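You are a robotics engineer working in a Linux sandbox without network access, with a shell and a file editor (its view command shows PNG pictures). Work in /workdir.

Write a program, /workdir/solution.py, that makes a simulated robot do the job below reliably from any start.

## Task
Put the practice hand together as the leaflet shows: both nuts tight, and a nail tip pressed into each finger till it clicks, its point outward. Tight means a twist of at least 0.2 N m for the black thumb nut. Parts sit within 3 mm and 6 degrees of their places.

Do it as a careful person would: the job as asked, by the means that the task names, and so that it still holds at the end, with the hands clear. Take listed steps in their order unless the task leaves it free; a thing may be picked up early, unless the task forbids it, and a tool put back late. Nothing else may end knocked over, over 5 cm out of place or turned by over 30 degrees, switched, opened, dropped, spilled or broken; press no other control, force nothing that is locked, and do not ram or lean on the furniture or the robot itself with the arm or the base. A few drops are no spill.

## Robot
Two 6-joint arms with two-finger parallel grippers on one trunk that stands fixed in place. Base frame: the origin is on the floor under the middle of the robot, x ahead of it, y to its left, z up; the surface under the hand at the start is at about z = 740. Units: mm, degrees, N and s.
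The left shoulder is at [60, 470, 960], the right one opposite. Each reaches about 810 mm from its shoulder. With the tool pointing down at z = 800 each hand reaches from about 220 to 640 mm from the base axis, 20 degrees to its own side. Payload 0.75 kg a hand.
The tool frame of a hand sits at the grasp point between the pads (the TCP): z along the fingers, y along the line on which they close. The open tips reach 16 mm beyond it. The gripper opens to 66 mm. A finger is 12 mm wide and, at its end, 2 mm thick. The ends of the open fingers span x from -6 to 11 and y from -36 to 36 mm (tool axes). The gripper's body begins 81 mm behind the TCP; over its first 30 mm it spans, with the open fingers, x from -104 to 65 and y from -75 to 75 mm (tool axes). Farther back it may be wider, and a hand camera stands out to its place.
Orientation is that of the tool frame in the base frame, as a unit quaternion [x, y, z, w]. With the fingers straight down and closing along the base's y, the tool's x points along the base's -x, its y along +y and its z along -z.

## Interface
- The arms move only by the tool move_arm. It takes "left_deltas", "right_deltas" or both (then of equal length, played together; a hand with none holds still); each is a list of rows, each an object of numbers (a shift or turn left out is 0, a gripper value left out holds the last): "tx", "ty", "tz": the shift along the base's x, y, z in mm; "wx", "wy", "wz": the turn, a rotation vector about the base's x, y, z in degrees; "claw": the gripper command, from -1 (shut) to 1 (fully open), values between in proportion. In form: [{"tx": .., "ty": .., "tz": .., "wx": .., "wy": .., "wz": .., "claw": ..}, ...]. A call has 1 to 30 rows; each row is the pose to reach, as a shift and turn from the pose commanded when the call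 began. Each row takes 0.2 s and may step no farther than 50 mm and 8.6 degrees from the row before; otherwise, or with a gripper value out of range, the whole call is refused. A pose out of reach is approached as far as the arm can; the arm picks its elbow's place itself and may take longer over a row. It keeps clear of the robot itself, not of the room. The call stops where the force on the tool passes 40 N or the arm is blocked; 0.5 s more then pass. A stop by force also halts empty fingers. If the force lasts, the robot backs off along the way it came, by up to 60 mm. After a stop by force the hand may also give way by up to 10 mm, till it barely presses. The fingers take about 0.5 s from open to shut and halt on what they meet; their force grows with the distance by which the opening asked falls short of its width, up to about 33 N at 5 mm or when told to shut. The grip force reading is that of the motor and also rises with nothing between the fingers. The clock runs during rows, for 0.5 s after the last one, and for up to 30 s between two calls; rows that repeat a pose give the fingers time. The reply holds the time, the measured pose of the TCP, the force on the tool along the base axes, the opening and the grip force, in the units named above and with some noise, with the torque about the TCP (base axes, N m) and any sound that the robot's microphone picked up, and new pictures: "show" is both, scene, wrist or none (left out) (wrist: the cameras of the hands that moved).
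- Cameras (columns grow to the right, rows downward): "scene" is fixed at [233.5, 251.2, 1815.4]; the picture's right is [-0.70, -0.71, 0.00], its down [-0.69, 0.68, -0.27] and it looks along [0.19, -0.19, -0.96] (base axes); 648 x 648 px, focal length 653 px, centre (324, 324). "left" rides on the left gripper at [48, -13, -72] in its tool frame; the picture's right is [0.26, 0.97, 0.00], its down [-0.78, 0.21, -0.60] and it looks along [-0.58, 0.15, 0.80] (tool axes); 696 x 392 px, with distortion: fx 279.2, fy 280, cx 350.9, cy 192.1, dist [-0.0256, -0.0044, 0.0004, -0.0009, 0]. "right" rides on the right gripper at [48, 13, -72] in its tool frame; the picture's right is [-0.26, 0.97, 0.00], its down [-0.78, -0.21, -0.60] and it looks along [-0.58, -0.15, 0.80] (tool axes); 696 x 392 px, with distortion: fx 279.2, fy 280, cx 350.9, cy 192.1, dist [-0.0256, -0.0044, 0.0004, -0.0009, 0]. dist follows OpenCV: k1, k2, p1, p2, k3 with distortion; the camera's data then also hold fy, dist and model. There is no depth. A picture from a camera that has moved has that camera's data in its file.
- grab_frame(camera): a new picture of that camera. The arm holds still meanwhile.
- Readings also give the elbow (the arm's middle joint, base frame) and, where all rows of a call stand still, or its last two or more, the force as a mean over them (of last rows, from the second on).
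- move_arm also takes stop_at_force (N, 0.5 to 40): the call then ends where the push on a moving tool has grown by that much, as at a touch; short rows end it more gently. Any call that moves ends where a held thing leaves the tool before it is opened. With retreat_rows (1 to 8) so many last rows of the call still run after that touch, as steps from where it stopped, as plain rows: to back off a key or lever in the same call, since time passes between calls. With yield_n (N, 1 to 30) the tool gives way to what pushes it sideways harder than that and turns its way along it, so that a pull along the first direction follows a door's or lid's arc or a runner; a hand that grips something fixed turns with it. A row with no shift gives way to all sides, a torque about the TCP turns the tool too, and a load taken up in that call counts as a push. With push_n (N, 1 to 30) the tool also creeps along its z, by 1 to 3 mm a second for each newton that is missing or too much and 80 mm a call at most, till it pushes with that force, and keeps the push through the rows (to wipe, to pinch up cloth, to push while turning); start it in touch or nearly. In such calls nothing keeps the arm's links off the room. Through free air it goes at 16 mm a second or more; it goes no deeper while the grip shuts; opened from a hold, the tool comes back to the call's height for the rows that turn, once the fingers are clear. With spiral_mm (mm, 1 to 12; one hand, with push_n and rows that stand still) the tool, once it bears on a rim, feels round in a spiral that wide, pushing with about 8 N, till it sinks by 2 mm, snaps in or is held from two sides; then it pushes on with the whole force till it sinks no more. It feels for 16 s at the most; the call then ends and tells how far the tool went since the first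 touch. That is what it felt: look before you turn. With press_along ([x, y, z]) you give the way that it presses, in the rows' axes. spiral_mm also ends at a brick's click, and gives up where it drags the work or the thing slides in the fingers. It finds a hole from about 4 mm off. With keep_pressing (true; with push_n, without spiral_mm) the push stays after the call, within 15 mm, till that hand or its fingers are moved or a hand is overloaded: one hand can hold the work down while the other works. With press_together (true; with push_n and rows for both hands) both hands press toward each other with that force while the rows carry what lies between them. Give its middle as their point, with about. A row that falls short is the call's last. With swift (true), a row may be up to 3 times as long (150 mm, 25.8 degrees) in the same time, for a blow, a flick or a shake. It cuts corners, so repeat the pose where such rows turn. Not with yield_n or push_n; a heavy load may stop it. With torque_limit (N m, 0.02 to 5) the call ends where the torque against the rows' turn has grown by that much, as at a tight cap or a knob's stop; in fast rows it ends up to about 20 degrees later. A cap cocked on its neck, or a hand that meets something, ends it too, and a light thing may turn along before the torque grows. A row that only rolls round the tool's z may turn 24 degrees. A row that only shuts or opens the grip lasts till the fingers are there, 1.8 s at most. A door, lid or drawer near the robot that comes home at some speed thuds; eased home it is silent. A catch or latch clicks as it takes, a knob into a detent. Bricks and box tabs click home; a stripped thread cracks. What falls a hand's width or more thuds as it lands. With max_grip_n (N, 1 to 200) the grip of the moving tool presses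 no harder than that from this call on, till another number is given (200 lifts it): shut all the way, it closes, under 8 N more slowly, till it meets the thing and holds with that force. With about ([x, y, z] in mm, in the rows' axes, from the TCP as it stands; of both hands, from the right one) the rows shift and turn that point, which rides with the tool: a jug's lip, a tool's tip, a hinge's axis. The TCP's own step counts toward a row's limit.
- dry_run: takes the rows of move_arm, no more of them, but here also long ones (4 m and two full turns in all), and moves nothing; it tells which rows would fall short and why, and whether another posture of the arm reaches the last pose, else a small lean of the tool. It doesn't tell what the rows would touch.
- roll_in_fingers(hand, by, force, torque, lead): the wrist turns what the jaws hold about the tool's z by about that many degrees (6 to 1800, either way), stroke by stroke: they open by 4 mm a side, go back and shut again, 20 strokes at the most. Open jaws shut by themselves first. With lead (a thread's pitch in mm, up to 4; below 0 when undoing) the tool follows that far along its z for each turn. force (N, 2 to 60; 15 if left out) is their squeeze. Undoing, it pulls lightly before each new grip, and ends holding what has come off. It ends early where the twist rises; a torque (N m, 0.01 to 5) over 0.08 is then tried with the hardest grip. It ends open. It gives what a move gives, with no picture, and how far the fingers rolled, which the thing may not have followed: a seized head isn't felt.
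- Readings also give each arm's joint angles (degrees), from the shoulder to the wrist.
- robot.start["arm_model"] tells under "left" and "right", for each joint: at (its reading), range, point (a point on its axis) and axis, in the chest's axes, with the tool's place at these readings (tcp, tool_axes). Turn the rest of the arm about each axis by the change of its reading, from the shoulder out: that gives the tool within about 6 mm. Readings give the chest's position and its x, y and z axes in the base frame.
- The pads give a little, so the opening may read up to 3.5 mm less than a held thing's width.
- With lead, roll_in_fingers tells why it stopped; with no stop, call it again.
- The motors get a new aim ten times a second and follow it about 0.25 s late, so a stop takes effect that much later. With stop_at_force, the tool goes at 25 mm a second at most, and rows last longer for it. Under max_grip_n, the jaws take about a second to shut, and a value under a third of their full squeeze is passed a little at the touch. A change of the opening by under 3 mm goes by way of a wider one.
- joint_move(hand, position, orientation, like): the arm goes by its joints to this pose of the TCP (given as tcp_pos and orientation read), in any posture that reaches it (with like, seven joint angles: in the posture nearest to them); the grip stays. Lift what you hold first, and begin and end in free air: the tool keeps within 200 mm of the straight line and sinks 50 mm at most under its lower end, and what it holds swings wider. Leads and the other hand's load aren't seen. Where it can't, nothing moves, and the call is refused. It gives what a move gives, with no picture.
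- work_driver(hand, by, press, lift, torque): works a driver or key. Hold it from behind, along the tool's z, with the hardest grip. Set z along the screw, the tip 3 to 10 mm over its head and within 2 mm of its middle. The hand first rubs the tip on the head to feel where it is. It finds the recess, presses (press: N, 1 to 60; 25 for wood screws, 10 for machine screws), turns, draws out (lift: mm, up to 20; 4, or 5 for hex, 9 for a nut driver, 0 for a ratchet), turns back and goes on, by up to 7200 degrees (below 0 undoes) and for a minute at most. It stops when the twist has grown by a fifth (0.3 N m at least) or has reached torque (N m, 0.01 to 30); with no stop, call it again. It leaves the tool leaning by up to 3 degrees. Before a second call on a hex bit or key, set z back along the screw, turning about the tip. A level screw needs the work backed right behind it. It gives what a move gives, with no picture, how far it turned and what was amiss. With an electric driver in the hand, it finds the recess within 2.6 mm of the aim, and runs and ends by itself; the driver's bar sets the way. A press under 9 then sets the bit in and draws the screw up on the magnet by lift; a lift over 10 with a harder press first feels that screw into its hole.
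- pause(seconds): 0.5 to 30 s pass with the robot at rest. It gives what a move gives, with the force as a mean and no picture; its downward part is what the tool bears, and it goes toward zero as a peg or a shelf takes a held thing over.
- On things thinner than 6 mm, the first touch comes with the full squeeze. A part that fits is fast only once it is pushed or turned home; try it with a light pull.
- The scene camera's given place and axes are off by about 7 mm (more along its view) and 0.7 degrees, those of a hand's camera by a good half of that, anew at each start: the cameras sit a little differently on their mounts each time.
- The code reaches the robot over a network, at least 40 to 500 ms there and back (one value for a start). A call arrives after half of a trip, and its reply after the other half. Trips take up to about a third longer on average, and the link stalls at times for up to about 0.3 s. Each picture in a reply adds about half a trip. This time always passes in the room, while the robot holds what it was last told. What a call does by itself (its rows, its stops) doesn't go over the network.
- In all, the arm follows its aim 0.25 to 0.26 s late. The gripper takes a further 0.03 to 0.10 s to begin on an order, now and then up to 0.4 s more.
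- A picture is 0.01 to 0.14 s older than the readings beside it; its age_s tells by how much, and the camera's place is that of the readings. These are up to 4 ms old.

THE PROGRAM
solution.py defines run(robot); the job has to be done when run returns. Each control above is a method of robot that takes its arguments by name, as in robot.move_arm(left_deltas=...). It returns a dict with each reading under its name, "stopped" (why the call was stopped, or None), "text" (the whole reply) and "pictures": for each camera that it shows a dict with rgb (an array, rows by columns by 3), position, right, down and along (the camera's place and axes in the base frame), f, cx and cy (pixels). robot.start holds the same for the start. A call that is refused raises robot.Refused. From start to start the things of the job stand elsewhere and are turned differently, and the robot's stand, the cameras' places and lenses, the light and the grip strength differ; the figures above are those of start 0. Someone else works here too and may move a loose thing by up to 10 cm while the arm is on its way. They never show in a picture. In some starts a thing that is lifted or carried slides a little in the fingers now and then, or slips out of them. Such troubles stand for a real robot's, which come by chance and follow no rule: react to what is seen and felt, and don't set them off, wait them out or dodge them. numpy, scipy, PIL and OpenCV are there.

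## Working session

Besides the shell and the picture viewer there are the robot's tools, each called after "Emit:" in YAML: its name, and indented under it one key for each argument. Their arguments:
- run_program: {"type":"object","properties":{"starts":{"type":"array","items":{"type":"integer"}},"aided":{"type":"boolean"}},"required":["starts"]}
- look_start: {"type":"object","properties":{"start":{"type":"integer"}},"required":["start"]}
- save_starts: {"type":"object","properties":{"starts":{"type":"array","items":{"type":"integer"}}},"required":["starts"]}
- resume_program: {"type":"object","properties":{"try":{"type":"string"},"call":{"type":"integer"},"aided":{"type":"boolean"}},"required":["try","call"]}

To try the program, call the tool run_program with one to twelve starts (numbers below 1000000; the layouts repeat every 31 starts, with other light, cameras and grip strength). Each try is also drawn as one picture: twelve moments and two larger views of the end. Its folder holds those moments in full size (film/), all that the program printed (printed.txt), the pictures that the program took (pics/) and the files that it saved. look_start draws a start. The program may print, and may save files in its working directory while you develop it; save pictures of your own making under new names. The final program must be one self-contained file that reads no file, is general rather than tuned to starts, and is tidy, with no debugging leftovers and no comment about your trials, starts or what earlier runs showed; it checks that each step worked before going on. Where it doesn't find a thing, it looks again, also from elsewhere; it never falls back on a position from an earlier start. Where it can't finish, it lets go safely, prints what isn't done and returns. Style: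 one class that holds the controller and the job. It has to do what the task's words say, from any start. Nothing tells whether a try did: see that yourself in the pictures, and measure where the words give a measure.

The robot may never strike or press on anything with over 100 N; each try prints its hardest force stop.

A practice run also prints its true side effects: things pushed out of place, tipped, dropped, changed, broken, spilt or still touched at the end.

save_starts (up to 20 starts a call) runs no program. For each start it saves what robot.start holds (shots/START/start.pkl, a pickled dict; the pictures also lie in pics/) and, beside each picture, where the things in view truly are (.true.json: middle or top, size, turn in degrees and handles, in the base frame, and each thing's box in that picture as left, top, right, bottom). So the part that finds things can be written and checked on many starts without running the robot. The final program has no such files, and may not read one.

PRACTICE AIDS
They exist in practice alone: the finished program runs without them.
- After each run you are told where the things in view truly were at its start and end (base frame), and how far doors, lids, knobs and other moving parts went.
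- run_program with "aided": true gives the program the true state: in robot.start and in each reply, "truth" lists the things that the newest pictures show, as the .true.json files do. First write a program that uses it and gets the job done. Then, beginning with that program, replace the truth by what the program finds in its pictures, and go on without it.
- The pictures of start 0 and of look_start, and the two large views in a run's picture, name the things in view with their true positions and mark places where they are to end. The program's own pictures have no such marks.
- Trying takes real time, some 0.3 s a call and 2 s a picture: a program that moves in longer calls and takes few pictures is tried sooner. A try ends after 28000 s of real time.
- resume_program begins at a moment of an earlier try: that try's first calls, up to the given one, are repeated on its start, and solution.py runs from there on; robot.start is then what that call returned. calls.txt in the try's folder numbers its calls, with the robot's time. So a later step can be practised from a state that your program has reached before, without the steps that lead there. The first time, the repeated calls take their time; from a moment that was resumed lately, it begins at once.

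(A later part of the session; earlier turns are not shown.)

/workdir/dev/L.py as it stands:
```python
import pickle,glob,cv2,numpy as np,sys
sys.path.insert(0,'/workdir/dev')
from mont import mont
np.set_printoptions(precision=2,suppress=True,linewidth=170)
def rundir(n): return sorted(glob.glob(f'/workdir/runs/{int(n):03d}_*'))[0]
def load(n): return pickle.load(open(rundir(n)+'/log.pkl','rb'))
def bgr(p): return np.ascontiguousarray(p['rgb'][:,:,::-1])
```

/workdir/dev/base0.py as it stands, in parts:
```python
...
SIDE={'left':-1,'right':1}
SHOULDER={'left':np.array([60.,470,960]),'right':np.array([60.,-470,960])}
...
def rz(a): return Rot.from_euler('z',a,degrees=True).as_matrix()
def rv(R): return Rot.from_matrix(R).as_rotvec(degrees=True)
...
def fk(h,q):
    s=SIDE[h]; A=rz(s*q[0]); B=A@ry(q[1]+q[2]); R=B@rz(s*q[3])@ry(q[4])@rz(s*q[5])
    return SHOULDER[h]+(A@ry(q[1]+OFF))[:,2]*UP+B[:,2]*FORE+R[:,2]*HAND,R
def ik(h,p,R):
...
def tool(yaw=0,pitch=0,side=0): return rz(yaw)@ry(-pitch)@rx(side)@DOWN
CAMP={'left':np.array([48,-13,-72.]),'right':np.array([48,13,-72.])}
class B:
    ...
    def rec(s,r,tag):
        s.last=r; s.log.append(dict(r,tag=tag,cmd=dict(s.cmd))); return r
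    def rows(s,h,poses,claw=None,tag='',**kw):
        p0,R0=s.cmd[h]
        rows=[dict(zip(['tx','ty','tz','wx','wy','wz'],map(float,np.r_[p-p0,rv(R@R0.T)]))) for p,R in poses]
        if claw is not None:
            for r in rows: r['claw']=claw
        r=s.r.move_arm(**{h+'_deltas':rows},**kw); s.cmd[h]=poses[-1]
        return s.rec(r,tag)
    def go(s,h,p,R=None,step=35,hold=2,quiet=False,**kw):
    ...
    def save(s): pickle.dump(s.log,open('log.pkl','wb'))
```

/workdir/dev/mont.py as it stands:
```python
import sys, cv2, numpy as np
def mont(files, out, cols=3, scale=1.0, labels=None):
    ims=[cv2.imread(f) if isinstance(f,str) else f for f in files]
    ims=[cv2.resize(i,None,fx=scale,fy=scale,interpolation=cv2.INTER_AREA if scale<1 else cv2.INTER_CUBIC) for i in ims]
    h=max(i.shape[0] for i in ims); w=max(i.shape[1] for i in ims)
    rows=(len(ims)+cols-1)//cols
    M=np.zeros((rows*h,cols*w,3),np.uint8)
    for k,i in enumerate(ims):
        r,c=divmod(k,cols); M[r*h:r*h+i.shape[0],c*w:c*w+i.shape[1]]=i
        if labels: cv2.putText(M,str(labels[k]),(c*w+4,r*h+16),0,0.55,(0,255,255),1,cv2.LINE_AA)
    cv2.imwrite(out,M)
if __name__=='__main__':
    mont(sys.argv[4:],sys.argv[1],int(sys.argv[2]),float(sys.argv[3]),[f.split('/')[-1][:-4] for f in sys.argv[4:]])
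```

View /workdir/v/a.png

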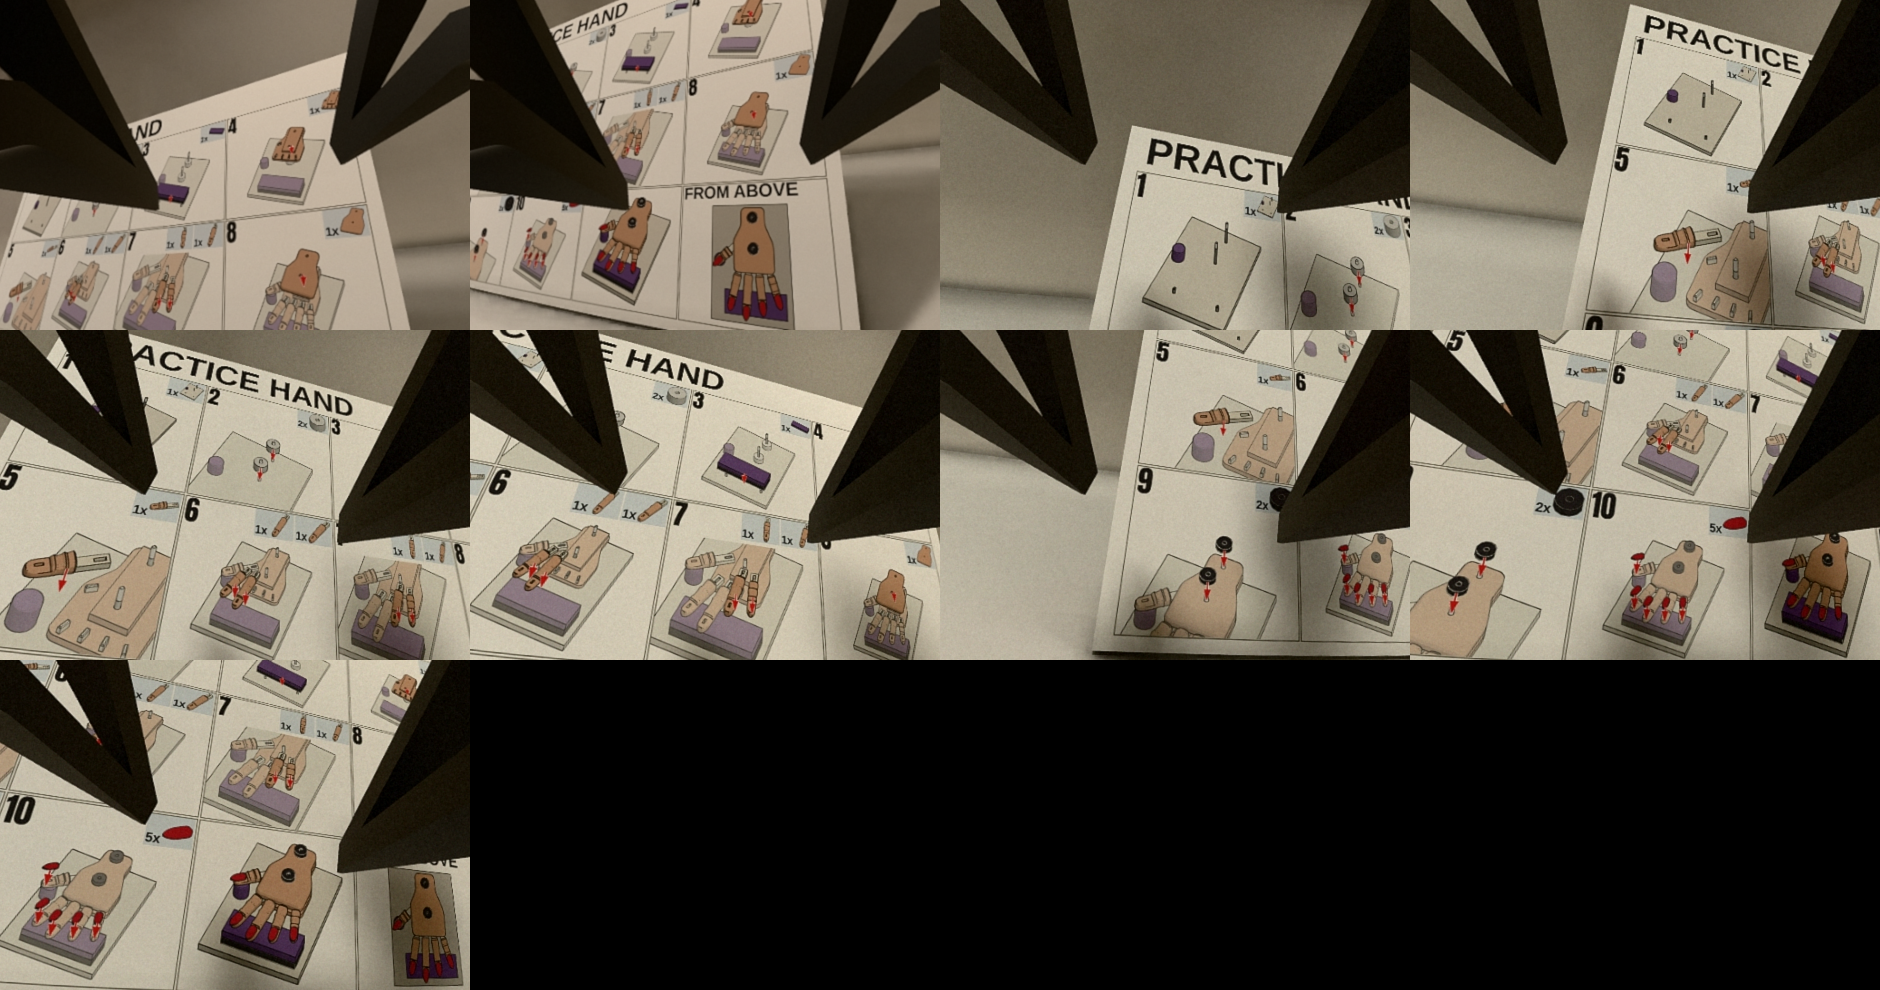

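View /workdir/v/b.png

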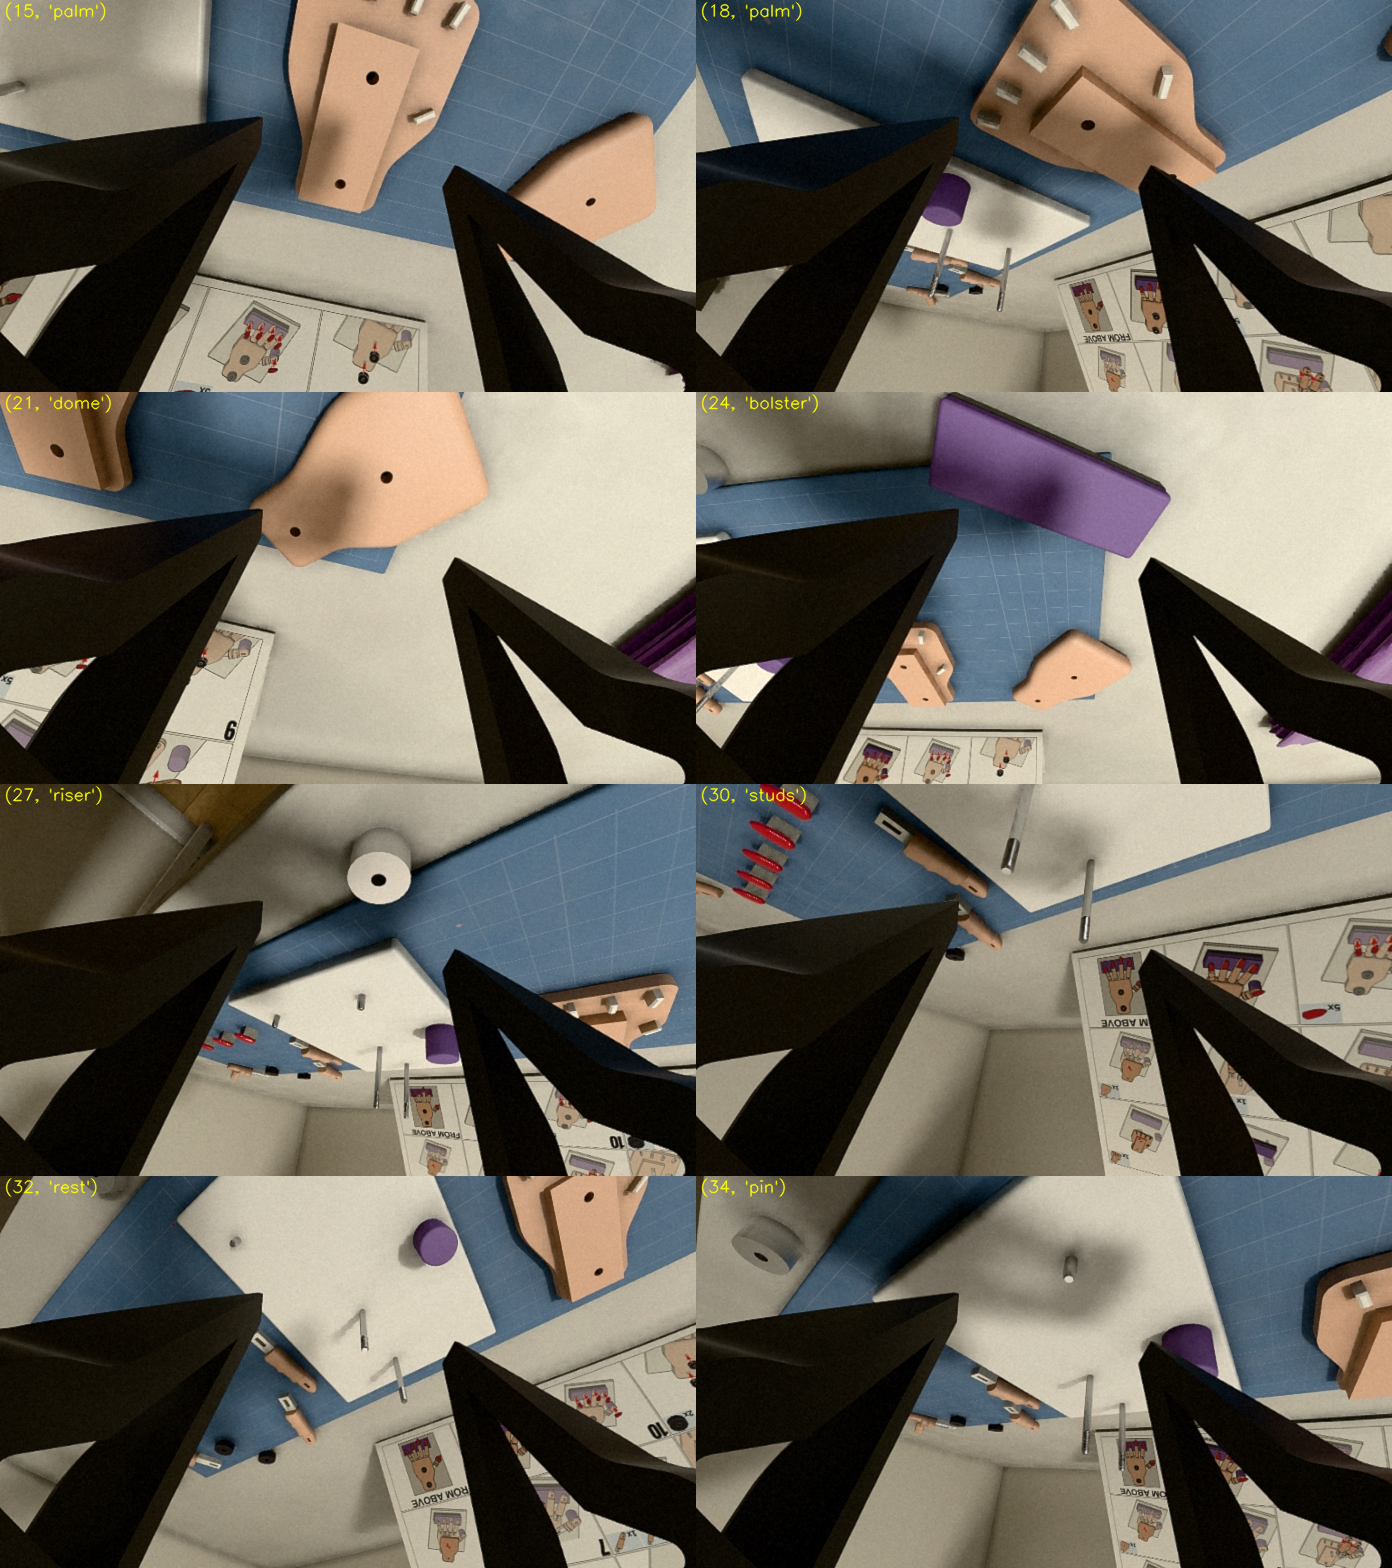

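View /workdir/v/c.png

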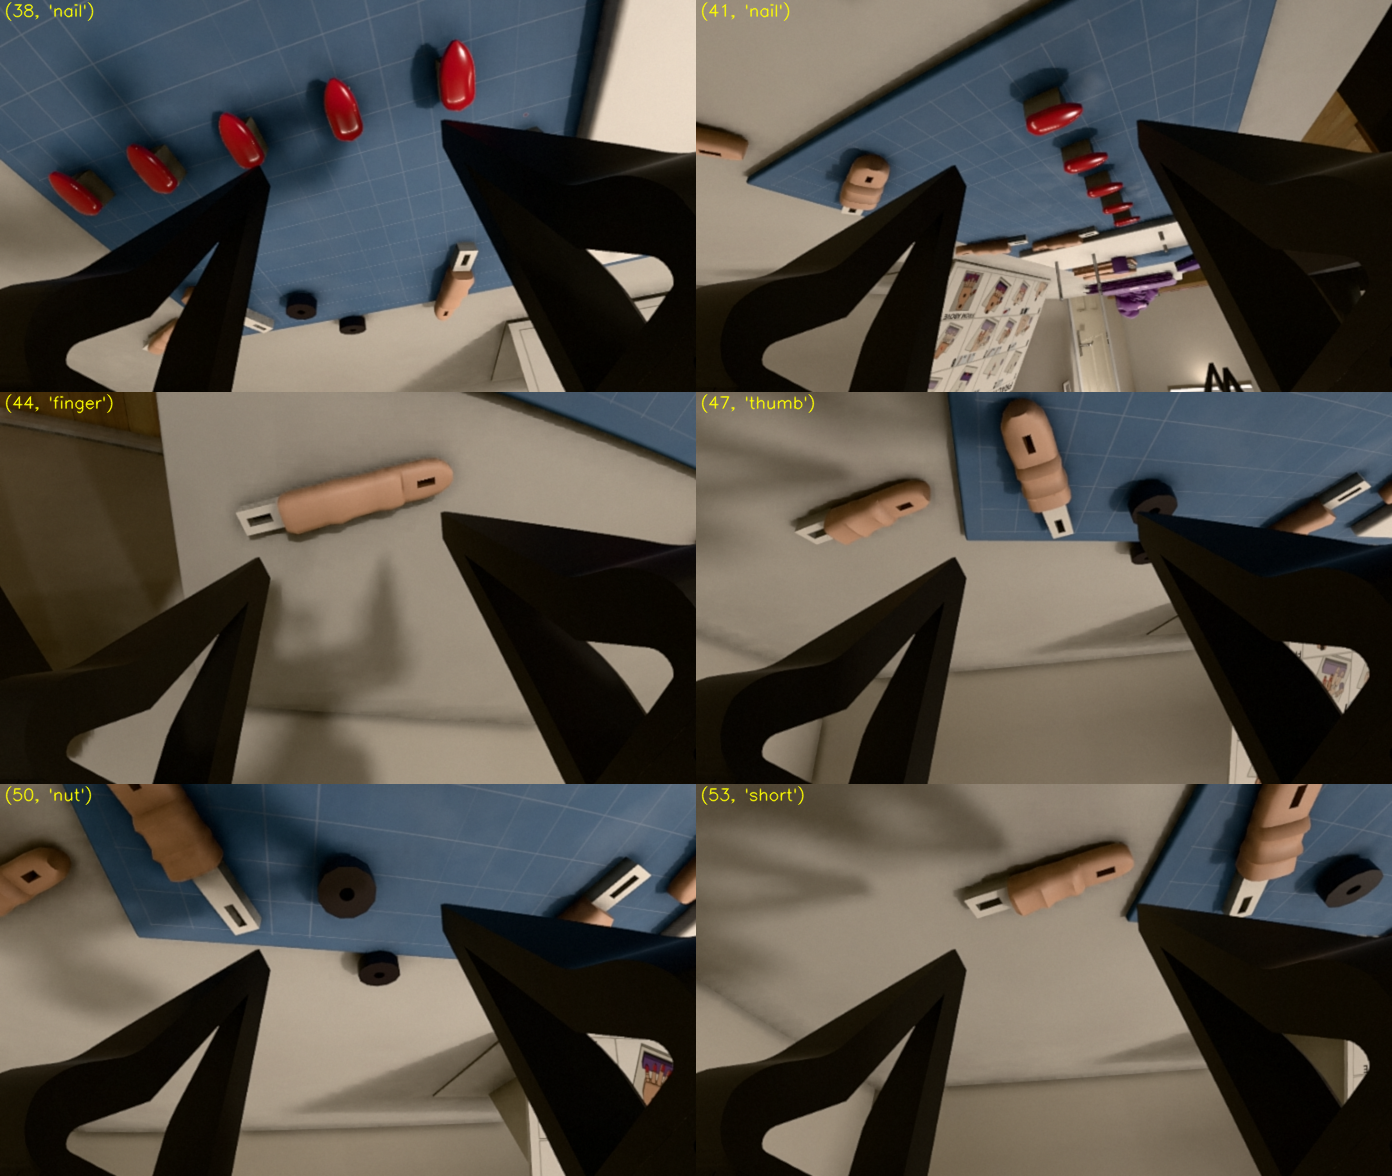

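```bash
cd /workdir && cat >> dev/L.py <<'E'
def camRt(p): 
    R=np.array([p['right'],p['down'],p['along']]).T; U,_,V=np.linalg.svd(R); return U@V,np.array(p['position'],float)
def proj(p,X,R=None,t=None):
    if R is None: R,t=camRt(p)
    c=(np.asarray(X,float)-t)@R; x=c[...,0]/c[...,2]; y=c[...,1]/c[...,2]
    k=p.get('dist',np.zeros(5)); r2=np.minimum(x*x+y*y,4); g=1+k[0]*r2+k[1]*r2*r2+k[4]*r2**3
    u=x*g+2*k[2]*x*y+k[3]*(r2+2*x*x); v=y*g+k[2]*(r2+2*y*y)+2*k[3]*x*y
    o=np.stack([u*p['f']+p['cx'],v*p.get('fy',p['f'])+p['cy']],-1); o[c[...,2]<1]=-1e4
    return o
def ortho(p,x0,x1,y0,y1,z,res,R=None,t=None):
    xs=np.arange(x1,x0,-res); ys=np.arange(y1,y0,-res)
    X=np.stack(list(np.meshgrid(xs,ys,indexing='ij'))+[np.full((len(xs),len(ys)),z)],-1)
    uv=proj(p,X,R,t).astype(np.float32)
    return cv2.remap(bgr(p),uv[...,0],uv[...,1],cv2.INTER_CUBIC)
E
python3 - <<'E'
import sys; sys.path.insert(0,'dev')
from L import *
log=load(4)
tr=log[0]['truth']
print(type(tr),len(tr))
print(log[38]['truth'])
ims=[]
for i,h in [(0,'scene'),(0,'left'),(0,'right'),(32,'left')]:
    im=ortho(log[i]['pictures'][h],200,720,-520,520,746,1.25)
    for t in tr:
        x,y,z=t['centre']; cv2.drawMarker(im,(int((520-y)/1.25),int((720-x)/1.25)),(0,255,0),0,8)
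    cv2.rectangle(im,(int((520-115)/1.25),int((720-582)/1.25)),(int((520+65)/1.25),int((720-340)/1.25)),(0,255,0))
    ims.append(im)
mont(ims,'v/a.png',2)
E
```

```text
<class 'list'> 16
[{'name': 'hand rest', 'centre': [461.0, 25.0, 784.0], 'size': [180.0, 242.0, 76.0], 'yaw': -90.0, 'tilt': 0, 'foot_top_z': [746.0, 822.0]}, {'name': 'round riser', 'centre': [294.0, 133.0, 749.0], 'size': [28.0, 28.0, 18.0], 'yaw': -126.0, 'tilt': 0, 'foot_top_z': [740.0, 758.0]}, {'name': 'round riser', 'centre': [286.0, -86.0, 749.0], 'size': [28.0, 28.0, 18.0], 'yaw': 83.0, 'tilt': 0, 'foot_top_z': [740.0, 758.0]}, {'name': 'finger bolster', 'centre': [320.0, 371.0, 760.0], 'size': [136.0, 48.0, 28.0], 'yaw': 64.0, 'tilt': 0, 'foot_top_z': [746.0, 774.0]}, {'name': 'palm shell', 'centre': [517.0, 205.0, 755.0], 'size': [92.0, 138.0, 18.0], 'yaw': -90.0, 'tilt': 0, 'foot_top_z': [746.0, 764.0]}, {'name': 'practice thumb', 'centre': [553.0, -327.0, 755.0], 'size': [23.0, 82.0, 18.0], 'yaw': -65.0, 'tilt': 0, 'foot_top_z': [746.0, 764.0]}, {'name': 'medium practice finger', 'centre': [578.0, -139.0, 755.0], 'size': [19.0, 94.0, 18.0], 'yaw': 74.0, 'tilt': 0, 'foot_top_z': [746.0, 764.0]}, {'name': 'long practice finger', 'centre': [333.0, -429.0, 749.0], 'size': [20.0, 106.0, 18.0], 'yaw': 116.0, 'tilt': 0, 'foot_top_z': [740.0, 758.0]}, {'name': 'medium practice finger', 'centre': [498.0, -90.0, 755.0], 'size': [19.0, 94.0, 18.0], 'yaw': 93.0, 'tilt': 0, 'foot_top_z': [746.0, 764.0]}, {'name': 'short practice finger', 'centre': [583.0, -422.0, 749.0], 'size': [17.0, 80.0, 18.0], 'yaw': -153.0, 'tilt': 0, 'foot_top_z': [740.0, 758.0]}, {'name': 'domed hand shell', 'centre': [547.0, 370.0, 753.0], 'size': [92.0, 138.0, 14.0], 'yaw': -133.0, 'tilt': 0, 'foot_top_z': [746.0, 760.0]}, {'name':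 'black thumb nut', 'centre': [616.0, -236.0, 747.0], 'size': [26.0, 26.0, 13.0], 'yaw': 127.0, 'tilt': 8, 'foot_top_z': [739.0, 756.0]}, {'name': 'black thumb nut', 'centre': [561.0, -264.0, 752.0], 'size': [26.0, 26.0, 13.0], 'yaw': 22.0, 'tilt': 0, 'foot_top_z': [746.0, 759.0]}, {'name': 'red nail tip', 'centre': [408.0, -130.0, 757.0], 'size': [14.0, 29.0, 10.0], 'yaw': -90.0, 'tilt': 0, 'foot_top_z': [752.0, 762.0]}, {'name': 'red nail tip', 'centre': [408.0, -180.0, 757.0], 'size': [14.0, 29.0, 10.0], 'yaw': -90.0, 'tilt': 0, 'foot_top_z': [752.0, 762.0]}, {'name': 'red nail tip', 'centre': [408.0, -230.0, 757.0], 'size': [14.0, 29.0, 10.0], 'yaw': -90.0, 'tilt': 0, 'foot_top_z': [752.0, 762.0]}]
```

View /workdir/v/a.png

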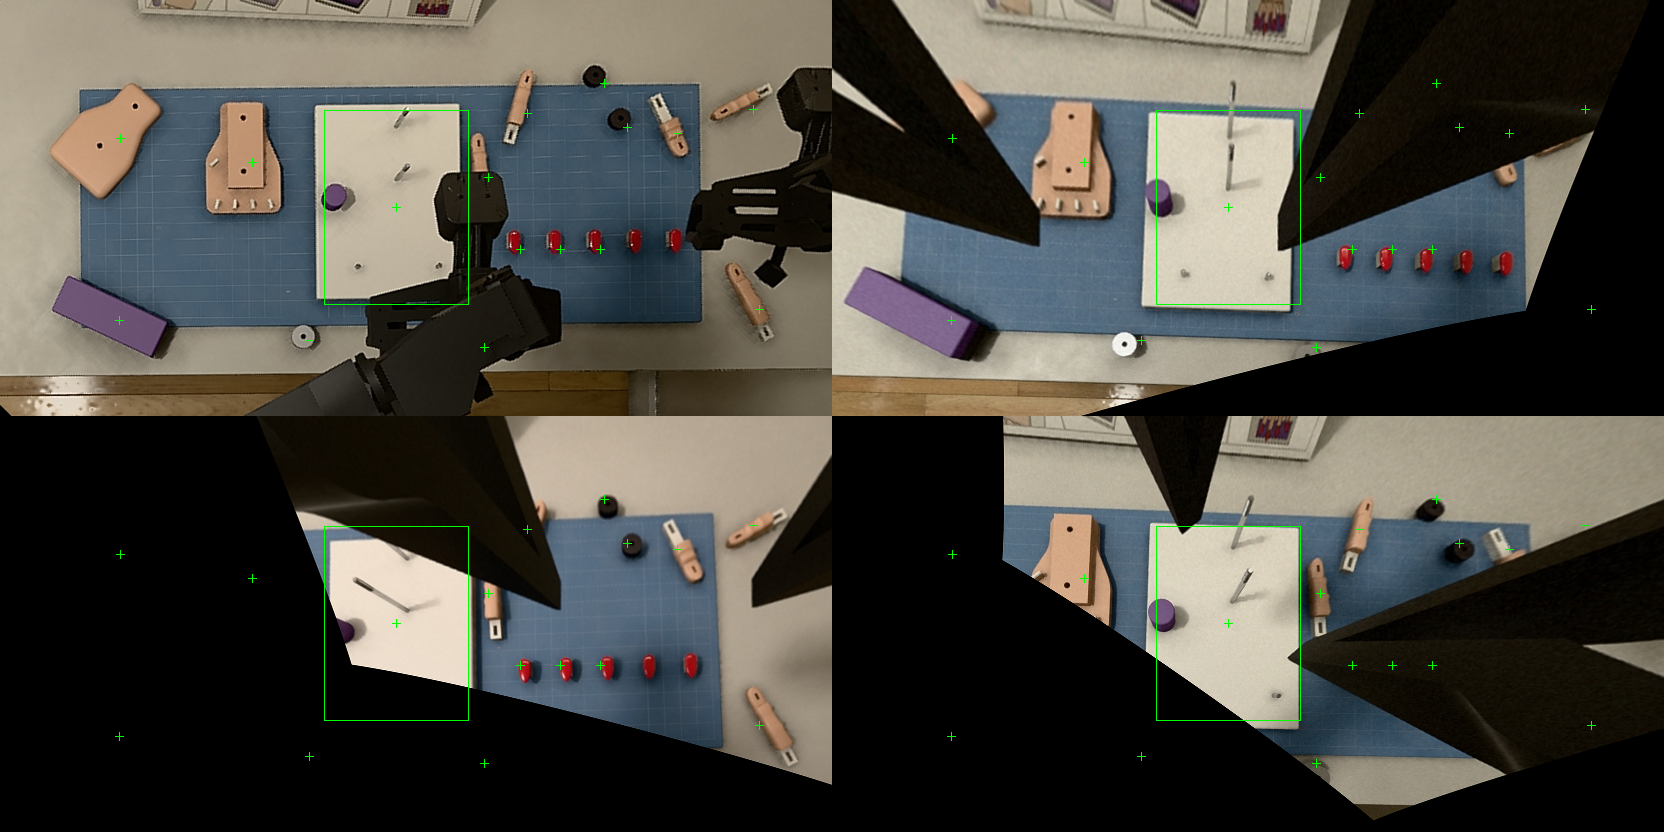

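```bash
cd /workdir && python3 - <<'E'
import sys; sys.path.insert(0,'dev')
from L import *
from base0 import *
log=load(4)
for i in list(range(13,36)):
    l=log[i]; h='left'
    qc=ik(h,*l['cmd'][h]); q=np.array(l[h+'_joint angles'])[[0,1,3,4,5,6]]
    q0=np.array(log[i-1][h+'_joint angles'])[[0,1,3,4,5,6]]
    p,R=fk(h,q)
    print(i,q.round(0),'d',(q-q0).round(0),'e',(qc-q).round(1),'fk',(p-l[h+'_tcp_pos']).round(1))
E
cat > dev/e2.py <<'E'
def T(b,n):
    return [(t['centre'],t['yaw'],t['tilt']) for t in b.last['truth'] if n in t['name']]
def run(robot):
    b=B(robot)
    b.go('right',[300,-400,1000],tool(0,0))
    R=tool(-45,0)
    b.go('left',[470,98,880],R,show='wrist',tag='above')
    b.go('left',[470,98,830],R,show='wrist',tag='above')
    b.go('left',[470,98,780],R,step=10,show='wrist',tag='at')
    b.go('left',[470,98,780],R,claw=-1,hold=5,show='both',tag='shut'); print(T(b,'rest'))
    b.go('left',[490,110,780],R,step=5,show='both',tag='drag'); print(T(b,'rest'),b.last['left_moment'])
    b.go('left',[510,120,780],R,step=5,show='both',tag='drag'); print(T(b,'rest'),b.last['left_moment'])
    b.go('left',[530,125,780],R,step=5,show='both',tag='drag'); print(T(b,'rest'),b.last['left_moment'])
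    b.go('left',[530,125,780],tool(-25),step=5,show='both',tag='drag'); print(T(b,'rest'),b.last['left_moment'])
    b.go('left',[530,125,820],tool(-25),step=5,show='both',tag='lift'); print(T(b,'rest'),b.last['left_moment'])
    b.go('left',[530,125,780],tool(-25),step=5,show='both',tag='down'); print(T(b,'rest'),b.last['left_moment'])
    b.go('left',[530,125,780],claw=1,hold=5)
    b.go('left',[500,150,880],show='both'); print(T(b,'rest'))
    b.save()
E
cat dev/base0.py dev/e2.py > solution.py
```

```text
13 [ 31.   1. 105.  -6.  45.  14.] d [  0. -54.  55.   2.  10.   2.] e [ 0.8 -0.6  0.9 -2.5 -0.8  2.4] fk [-0.  -0.5  0. ]
14 [28. 48. 43.  6. 98. 28.] d [ -3.  47. -63.  12.  54.  13.] e [ 0.1  1.  -1.9 -0.8  0.8  0.5] fk [ 0.4  0.3 -0.1]
15 [28. 50. 51.  6. 88. 27.] d [  0.   2.   8.   0. -11.  -1.] e [ 0.1  0.8 -0.9 -0.8  0.3  0.2] fk [ 0.  -0.4 -0.7]
16 [28. 49. 43.  6. 98. 28.] d [-0. -1. -8.  0. 11.  1.] e [ 0.2 -0.4 -2.2 -0.9  0.8  0.4] fk [ 0.3  0.1 -0.3]
17 [ 25.  23.  95.  20.  52. -56.] d [ -3. -26.  52.  14. -47. -84.] e [ 0.4 -1.3  1.3 -0.8 -2.8  0.1] fk [-0.   0.2  0. ]
18 [ 25.  29.  99.  24.  42. -62.] d [  0.   6.   4.   4. -10.  -6.] e [ 0.4  0.4  0.8 -1.  -2.8  0.6] fk [ 0.4 -0.  -0.1]
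19 [ 25.  23.  96.  20.  51. -57.] d [ 0. -6. -3. -4. 10.  5.] e [ 0.4 -1.2  0.4 -1.3 -2.3  1. ] fk [ 0.6 -0.2  0.4]
20 [11. 28. 76.  1. 76. 10.] d [-13.   5. -19. -19.  24.  67.] e [ 0.5  0.9 -1.3 -1.4  0.   1.4] fk [ 0.3 -0.4 -0.5]
21 [11. 33. 81.  1. 65. 11.] d [  0.   5.   5.   0. -10.   0.] e [ 0.5  1.  -0.3 -1.4 -0.4  1.3] fk [ 0.5 -0.4 -0.4]
22 [11. 30. 76.  1. 76. 11.] d [-0. -3. -5.  0. 10.  0.] e [ 0.6 -0.6 -1.  -1.4 -0.2  1.1] fk [0.4 0.2 0.2]
23 [ 20. -11. 127.   2.  64.  -0.] d [  8. -40.  51.   0. -12. -11.] e [ 1.4  0.   1.1 -1.5 -1.6  1.4] fk [ 0.2 -0.1  0.5]
24 [ 20.  -4. 134.   2.  49.  -1.] d [  0.   7.   8.   0. -15.  -0.] e [ 1.3  1.7  0.3 -1.7 -1.7  1.8] fk [ 0.5 -0.3  0.1]
25 [ 20. -11. 128.   2.  64.  -1.] d [ 0. -8. -6. -0. 15.  0.] e [ 1.3  0.5 -0.5 -1.5 -1.1  1.7] fk [0.6 0.2 0.2]
26 [ 55.   6. 122.  -1.  33.   6.] d [ 35.  17.  -6.  -3. -31.   7.] e [ 1.   1.4 -0.5 -2.7 -1.6  3. ] fk [-0.2 -0.2 -0.4]
27 [ 55.  16. 125.  -2.  20.   7.] d [  0.  10.   3.  -1. -13.   1.] e [ 0.9  1.6  0.  -4.8 -1.5  5.3] fk [ 0.1 -0.4 -0.1]
28 [ 55.   7. 122.  -2.  32.   7.] d [ 0. -9. -2.  0. 13. -0.] e [ 0.9  0.3 -0.6 -2.5 -1.1  2.4] fk [ 0.4 -0.1  0.2]
29 [ 42.  33.  71.   7.  48. -12.] d [-13.  26. -52.   8.  16. -18.] e [ 0.3  0.2 -0.7 -1.7 -1.   1.4] fk [ 0.6 -0.1 -0.3]
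30 [ 42.  37.  76.   9.  38. -14.] d [  0.   4.   5.   2. -10.  -2.] e [ 0.3  0.4 -0.  -2.3 -1.3  2.3] fk [-0.2 -0.3 -0.7]
31 [ 42.  34.  71.   7.  48. -12.] d [ 0. -3. -5. -1. 10.  2.] e [ 0.3 -1.  -1.2 -2.  -0.6  2.1] fk [-0.1 -0.5  0.2]
32 [48. 47. 42.  1. 92. -2.] d [  6.  13. -30.  -6.  45.  10.] e [ 0.5  0.7 -1.6 -1.2  0.1  0.4] fk [-0.  -0.5 -0.4]
33 [ 51.  20. 101.   1.  35.   0.] d [  3. -26.  60.   0. -57.   2.] e [ 0.9 -1.   0.8 -2.6 -1.8  2.8] fk [ 0.4  0.2 -0.7]
34 [ 51.  26. 105.   2.  24.  -0.] d [  0.   6.   4.   0. -12.  -0.] e [ 0.7  0.6  0.1 -3.5 -1.   3.7] fk [-0.1 -0.4 -0.5]
35 [ 51.  20. 103.   1.  34.   0.] d [ 0. -7. -2. -0. 11.  0.] e [ 0.7 -0.4 -0.8 -2.5 -0.9  2.5] fk [ 0.1 -0.4 -0.2]
```

Emit:
run_program:
  starts: [0]
  aided: true

```text
start 0: the program ran to its end; ended at 32 s after 13 calls; force stops 0; side effects: none; picture: runs/005_start0/film.png
truly, at the start (base frame, mm): hand rest middle [461.0, 25.0, 784.0], turned -90.0 degrees; round riser middle [294.0, 133.0, 749.0], turned -126.0 degrees; round riser middle [286.0, -86.0, 749.0], turned 83.0 degrees; finger bolster middle [320.0, 371.0, 760.0], turned 64.0 degrees; palm shell middle [517.0, 205.0, 755.0], turned -90.0 degrees; practice thumb middle [553.0, -327.0, 755.0], turned -65.0 degrees; medium practice finger middle [578.0, -139.0, 755.0], turned 74.0 degrees; long practice finger middle [333.0, -429.0, 749.0], turned 116.0 degrees; medium practice finger middle [498.0, -90.0, 755.0], turned 93.0 degrees; short practice finger middle [583.0, -422.0, 749.0], turned -153.0 degrees; domed hand shell middle [547.0, 370.0, 753.0], turned -133.0 degrees; black thumb nut middle [616.0, -236.0, 747.0], turned 127.0 degrees; black thumb nut middle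 [561.0, -264.0, 752.0], turned 22.0 degrees; red nail tip middle [408.0, -130.0, 757.0], turned -90.0 degrees; red nail tip middle [408.0, -180.0, 757.0], turned -90.0 degrees; red nail tip middle [408.0, -230.0, 757.0], turned -90.0 degrees
truly, at the end (base frame, mm): hand rest middle [514.0, 54.0, 784.0], turned -90.0 degrees; round riser middle [294.0, 133.0, 749.0], turned -126.0 degrees; round riser middle [286.0, -86.0, 749.0], turned 83.0 degrees; finger bolster middle [320.0, 371.0, 760.0], turned 64.0 degrees; palm shell middle [517.0, 205.0, 755.0], turned -90.0 degrees; practice thumb middle [553.0, -327.0, 755.0], turned -65.0 degrees; medium practice finger middle [578.0, -139.0, 755.0], turned 74.0 degrees; long practice finger middle [333.0, -429.0, 749.0], turned 116.0 degrees; medium practice finger middle [498.0, -90.0, 755.0], turned 93.0 degrees; short practice finger middle [583.0, -422.0, 749.0], turned -153.0 degrees; domed hand shell middle [547.0, 370.0, 753.0], turned -133.0 degrees; black thumb nut middle [616.0, -236.0, 747.0], turned 127.0 degrees; black thumb nut middle [561.0, -264.0, 752.0], turned 22.0 degrees; red nail tip middle [408.0, -130.0, 757.0], turned -90.0 degrees; red nail tip middle [408.0, -180.0, 757.0], turned -90.0 degrees; red nail tip middle [408.0, -230.0, 757.0], turned -90.0 degrees
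go  right [ 300. -400. 1000.] err [2.  2.2 2.3] [ 0.11 -0.11  0.11] None [4.9, 1.4, 1.4] w 65.9 t 2.1 wall 1.37
go above left [470.  98. 880.] err [-4.2  3.8 -0.3] [-0.32  1.62  0.33] None [-7.3, 6.8, -0.3] w 65.9 t 4.8 wall 2.62
go above left [470.  98. 830.] err [-2.2  2.3  4.1] [-0.69  1.03  0.33] None [1.6, -0.4, 2.0] w 65.9 t 6.4 wall 1.5
go at left [470.  98. 780.] err [-2.2  2.   4.6] [-0.73  0.92  0.33] None [1.1, -1.4, 1.5] w 65.9 t 8.9 wall 2.3
go shut left [470.  98. 780.] err [-3.4  1.7  3.1] [-0.8   1.07  0.23] None [3.8, -3.9, 5.2] w 27.2 t 11.3 wall 4.07
[([461.0, 25.0, 784.0], -90.0, 0)]
go drag left [490. 110. 780.] err [-22.5 -10.9   3.1] [-0.52  2.33 -0.8 ] None [-16.8, 7.8, 8.7] w 27.2 t 13.6 wall 4.66
[([461.0, 25.0, 784.0], -90.0, 0)] [0.26, -0.27, 0.41]
go drag left [510. 120. 780.] err [-32.9 -22.8   3.1] [-0.47  3.05 -2.54] None [-21.6, 8.8, 9.3] w 27.2 t 15.9 wall 4.97
[([470.0, 24.0, 784.0], -91.0, 0)] [0.2, -0.28, 0.17]
go drag left [530. 125. 780.] err [-36.9 -27.9   2.8] [-0.45  3.41 -3.31] None [-24.6, 9.3, 10.1] w 27.2 t 18.2 wall 4.94
[([484.0, 25.0, 784.0], -92.0, 0)] [0.27, -0.27, 0.03]
go drag left [530. 125. 780.] err [-32.  -28.6   2.7] [-1.14  2.25 -4.54] None [-15.3, 3.3, 5.7] w 27.2 t 20.2 wall 4.27
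[([485.0, 25.0, 784.0], -92.0, 0)] [0.14, -0.05, -0.47]
go lift left [530. 125. 820.] err [-14.8   4.4 -29.6] [ 1.29  3.71 -0.9 ] None [-0.2, -1.1, -10.4] w 27.2 t 23.3 wall 5.47
[([506.0, 57.0, 789.0], -89.0, 2)] [0.29, -0.23, -0.06]
go down left [530. 125. 780.] err [-6.5  1.9  2.8] [-0.44  1.74 -0.43] None [1.5, -2.1, 10.0] w 27.2 t 26.4 wall 5.57
[([514.0, 54.0, 784.0], -90.0, 0)] [0.23, 0.42, -0.19]
go  left [530. 125. 780.] err [-6.5  2.   3. ] [-0.3   1.83 -0.54] None [-0.6, 0.8, -0.2] w 65.9 t 29.6 wall 2.48
go  left [500. 150. 880.] err [ -5.4  -0.1 -11.2] [-0.16  1.91 -0.43] None [9.5, -6.6, -1.7] w 65.9 t 31.6 wall 2.24
[([514.0, 54.0, 784.0], -90.0, 0)]
```

```bash
cd /workdir && cat > dev/e3.py <<'E'
def qread(b,h): return np.array(b.last[h+'_joint angles'])[[0,1,3,4,5,6]]
def goq(b,Q,hold=1,tag='',**kw):
    n=1
    while True:
        ok=True; rows={}
        for h,q in Q.items():
            q0=b.q[h]; P=[fk(h,q0+(q-q0)*i/n) for i in range(n+1)]
            if any(np.linalg.norm(P[i+1][0]-P[i][0])>45 or np.linalg.norm(rv(P[i+1][1]@P[i][1].T))>8.3 for i in range(n)): ok=False
            rows[h]=P[1:]+[P[-1]]*hold
        if ok: break
        n+=1
    while True:
        a={}; last=len(rows[h])<=30
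        for h in Q:
            p0,R0=b.cmd[h]; part=rows[h][:30]; rows[h]=rows[h][30:]
            a[h+'_deltas']=[dict(zip(['tx','ty','tz','wx','wy','wz'],map(float,np.r_[p-p0,rv(R@R0.T)]))) for p,R in part]
            b.cmd[h]=part[-1]
        r=b.r.move_arm(**a,**(kw if last else {}))
        if last: break
    b.q.update(Q); b.rec(r,tag); b.log[-1]['qcmd']=dict(b.q)
    if r['stopped']: print(r['stopped'])
    return r
def run(robot):
    t0=time.time()
    b=B(robot); b.q={}
    for h in('left','right'):
        p=np.array([300,-SIDE[h]*470,1000.]); R=tool(0,0)
        r=robot.joint_move(hand=h,position=list(p),orientation=list(Rot.from_matrix(R).as_quat()))
        b.cmd[h]=(p,R); b.rec(r,'jm'); b.q[h]=ik(h,p,R)
    goq(b,{h:ik(h,np.array([200,-SIDE[h]*620,1050.]),tool(-SIDE[h]*40,0)) for h in SIDE},show='scene',tag='scene')
    rng=np.random.default_rng(1)
    def sample(h):
        while True:
            P=np.array([rng.uniform(380,540),rng.uniform(-60,330)*-SIDE[h],750])
            R=tool(rng.uniform(-180,180),rng.uniform(-35,25),rng.uniform(-25,25))
            d=R@np.array([-0.33,0.08*-SIDE[h],0.94])
            p=P-d*rng.uniform(200,330)-R@CAMP[h]
            q=ik(h,p,R)
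            if q is None or p[2]<885 or p[0]>570 or -SIDE[h]*p[1]<150 or q[2]<30 or abs(q[3])>70 or abs(q[5])>165 or q[4]>118 or q[4]<20 or q[1]>66: continue
            return q
    for i in range(36):
        goq(b,{h:sample(h) for h in SIDE},show='wrist',tag='rand')
    print('wall',time.time()-t0,b.last['time_s'])
    Q={'left':ik('left',[430,150,900],tool(-60,0)),'right':ik('right',[420,-130,900],tool(70,0))}
    goq(b,Q,show='wrist',tag='s0')
    for j in range(6):
        for d in (2,1.5,1,0.5,0,-0.5,-1,-2,-1.5,-1,-.5,0):
            goq(b,{h:Q[h]+np.eye(6)[j]*d for h in SIDE},hold=0,show='wrist',tag=f'j{j} {d}')
    for k in range(3):
        b.rec(robot.pause(seconds=2),'pause')
    print('wall',time.time()-t0,b.last['time_s'])
    for d in (596,600,602,604,605):
        h='left'; p0,R0=b.cmd[h]; p=SHOULDER[h]+np.array([np.sqrt(d*d-100**2),0,100-HAND])@rz(-40).T
        r=robot.dry_run(left_deltas=[dict(zip(['tx','ty','tz'],map(float,p-p0)))]); print(d,r['text'][:200])
    b.save()
E
cat dev/base0.py dev/e3.py > solution.py
```

```text
(no output)
```

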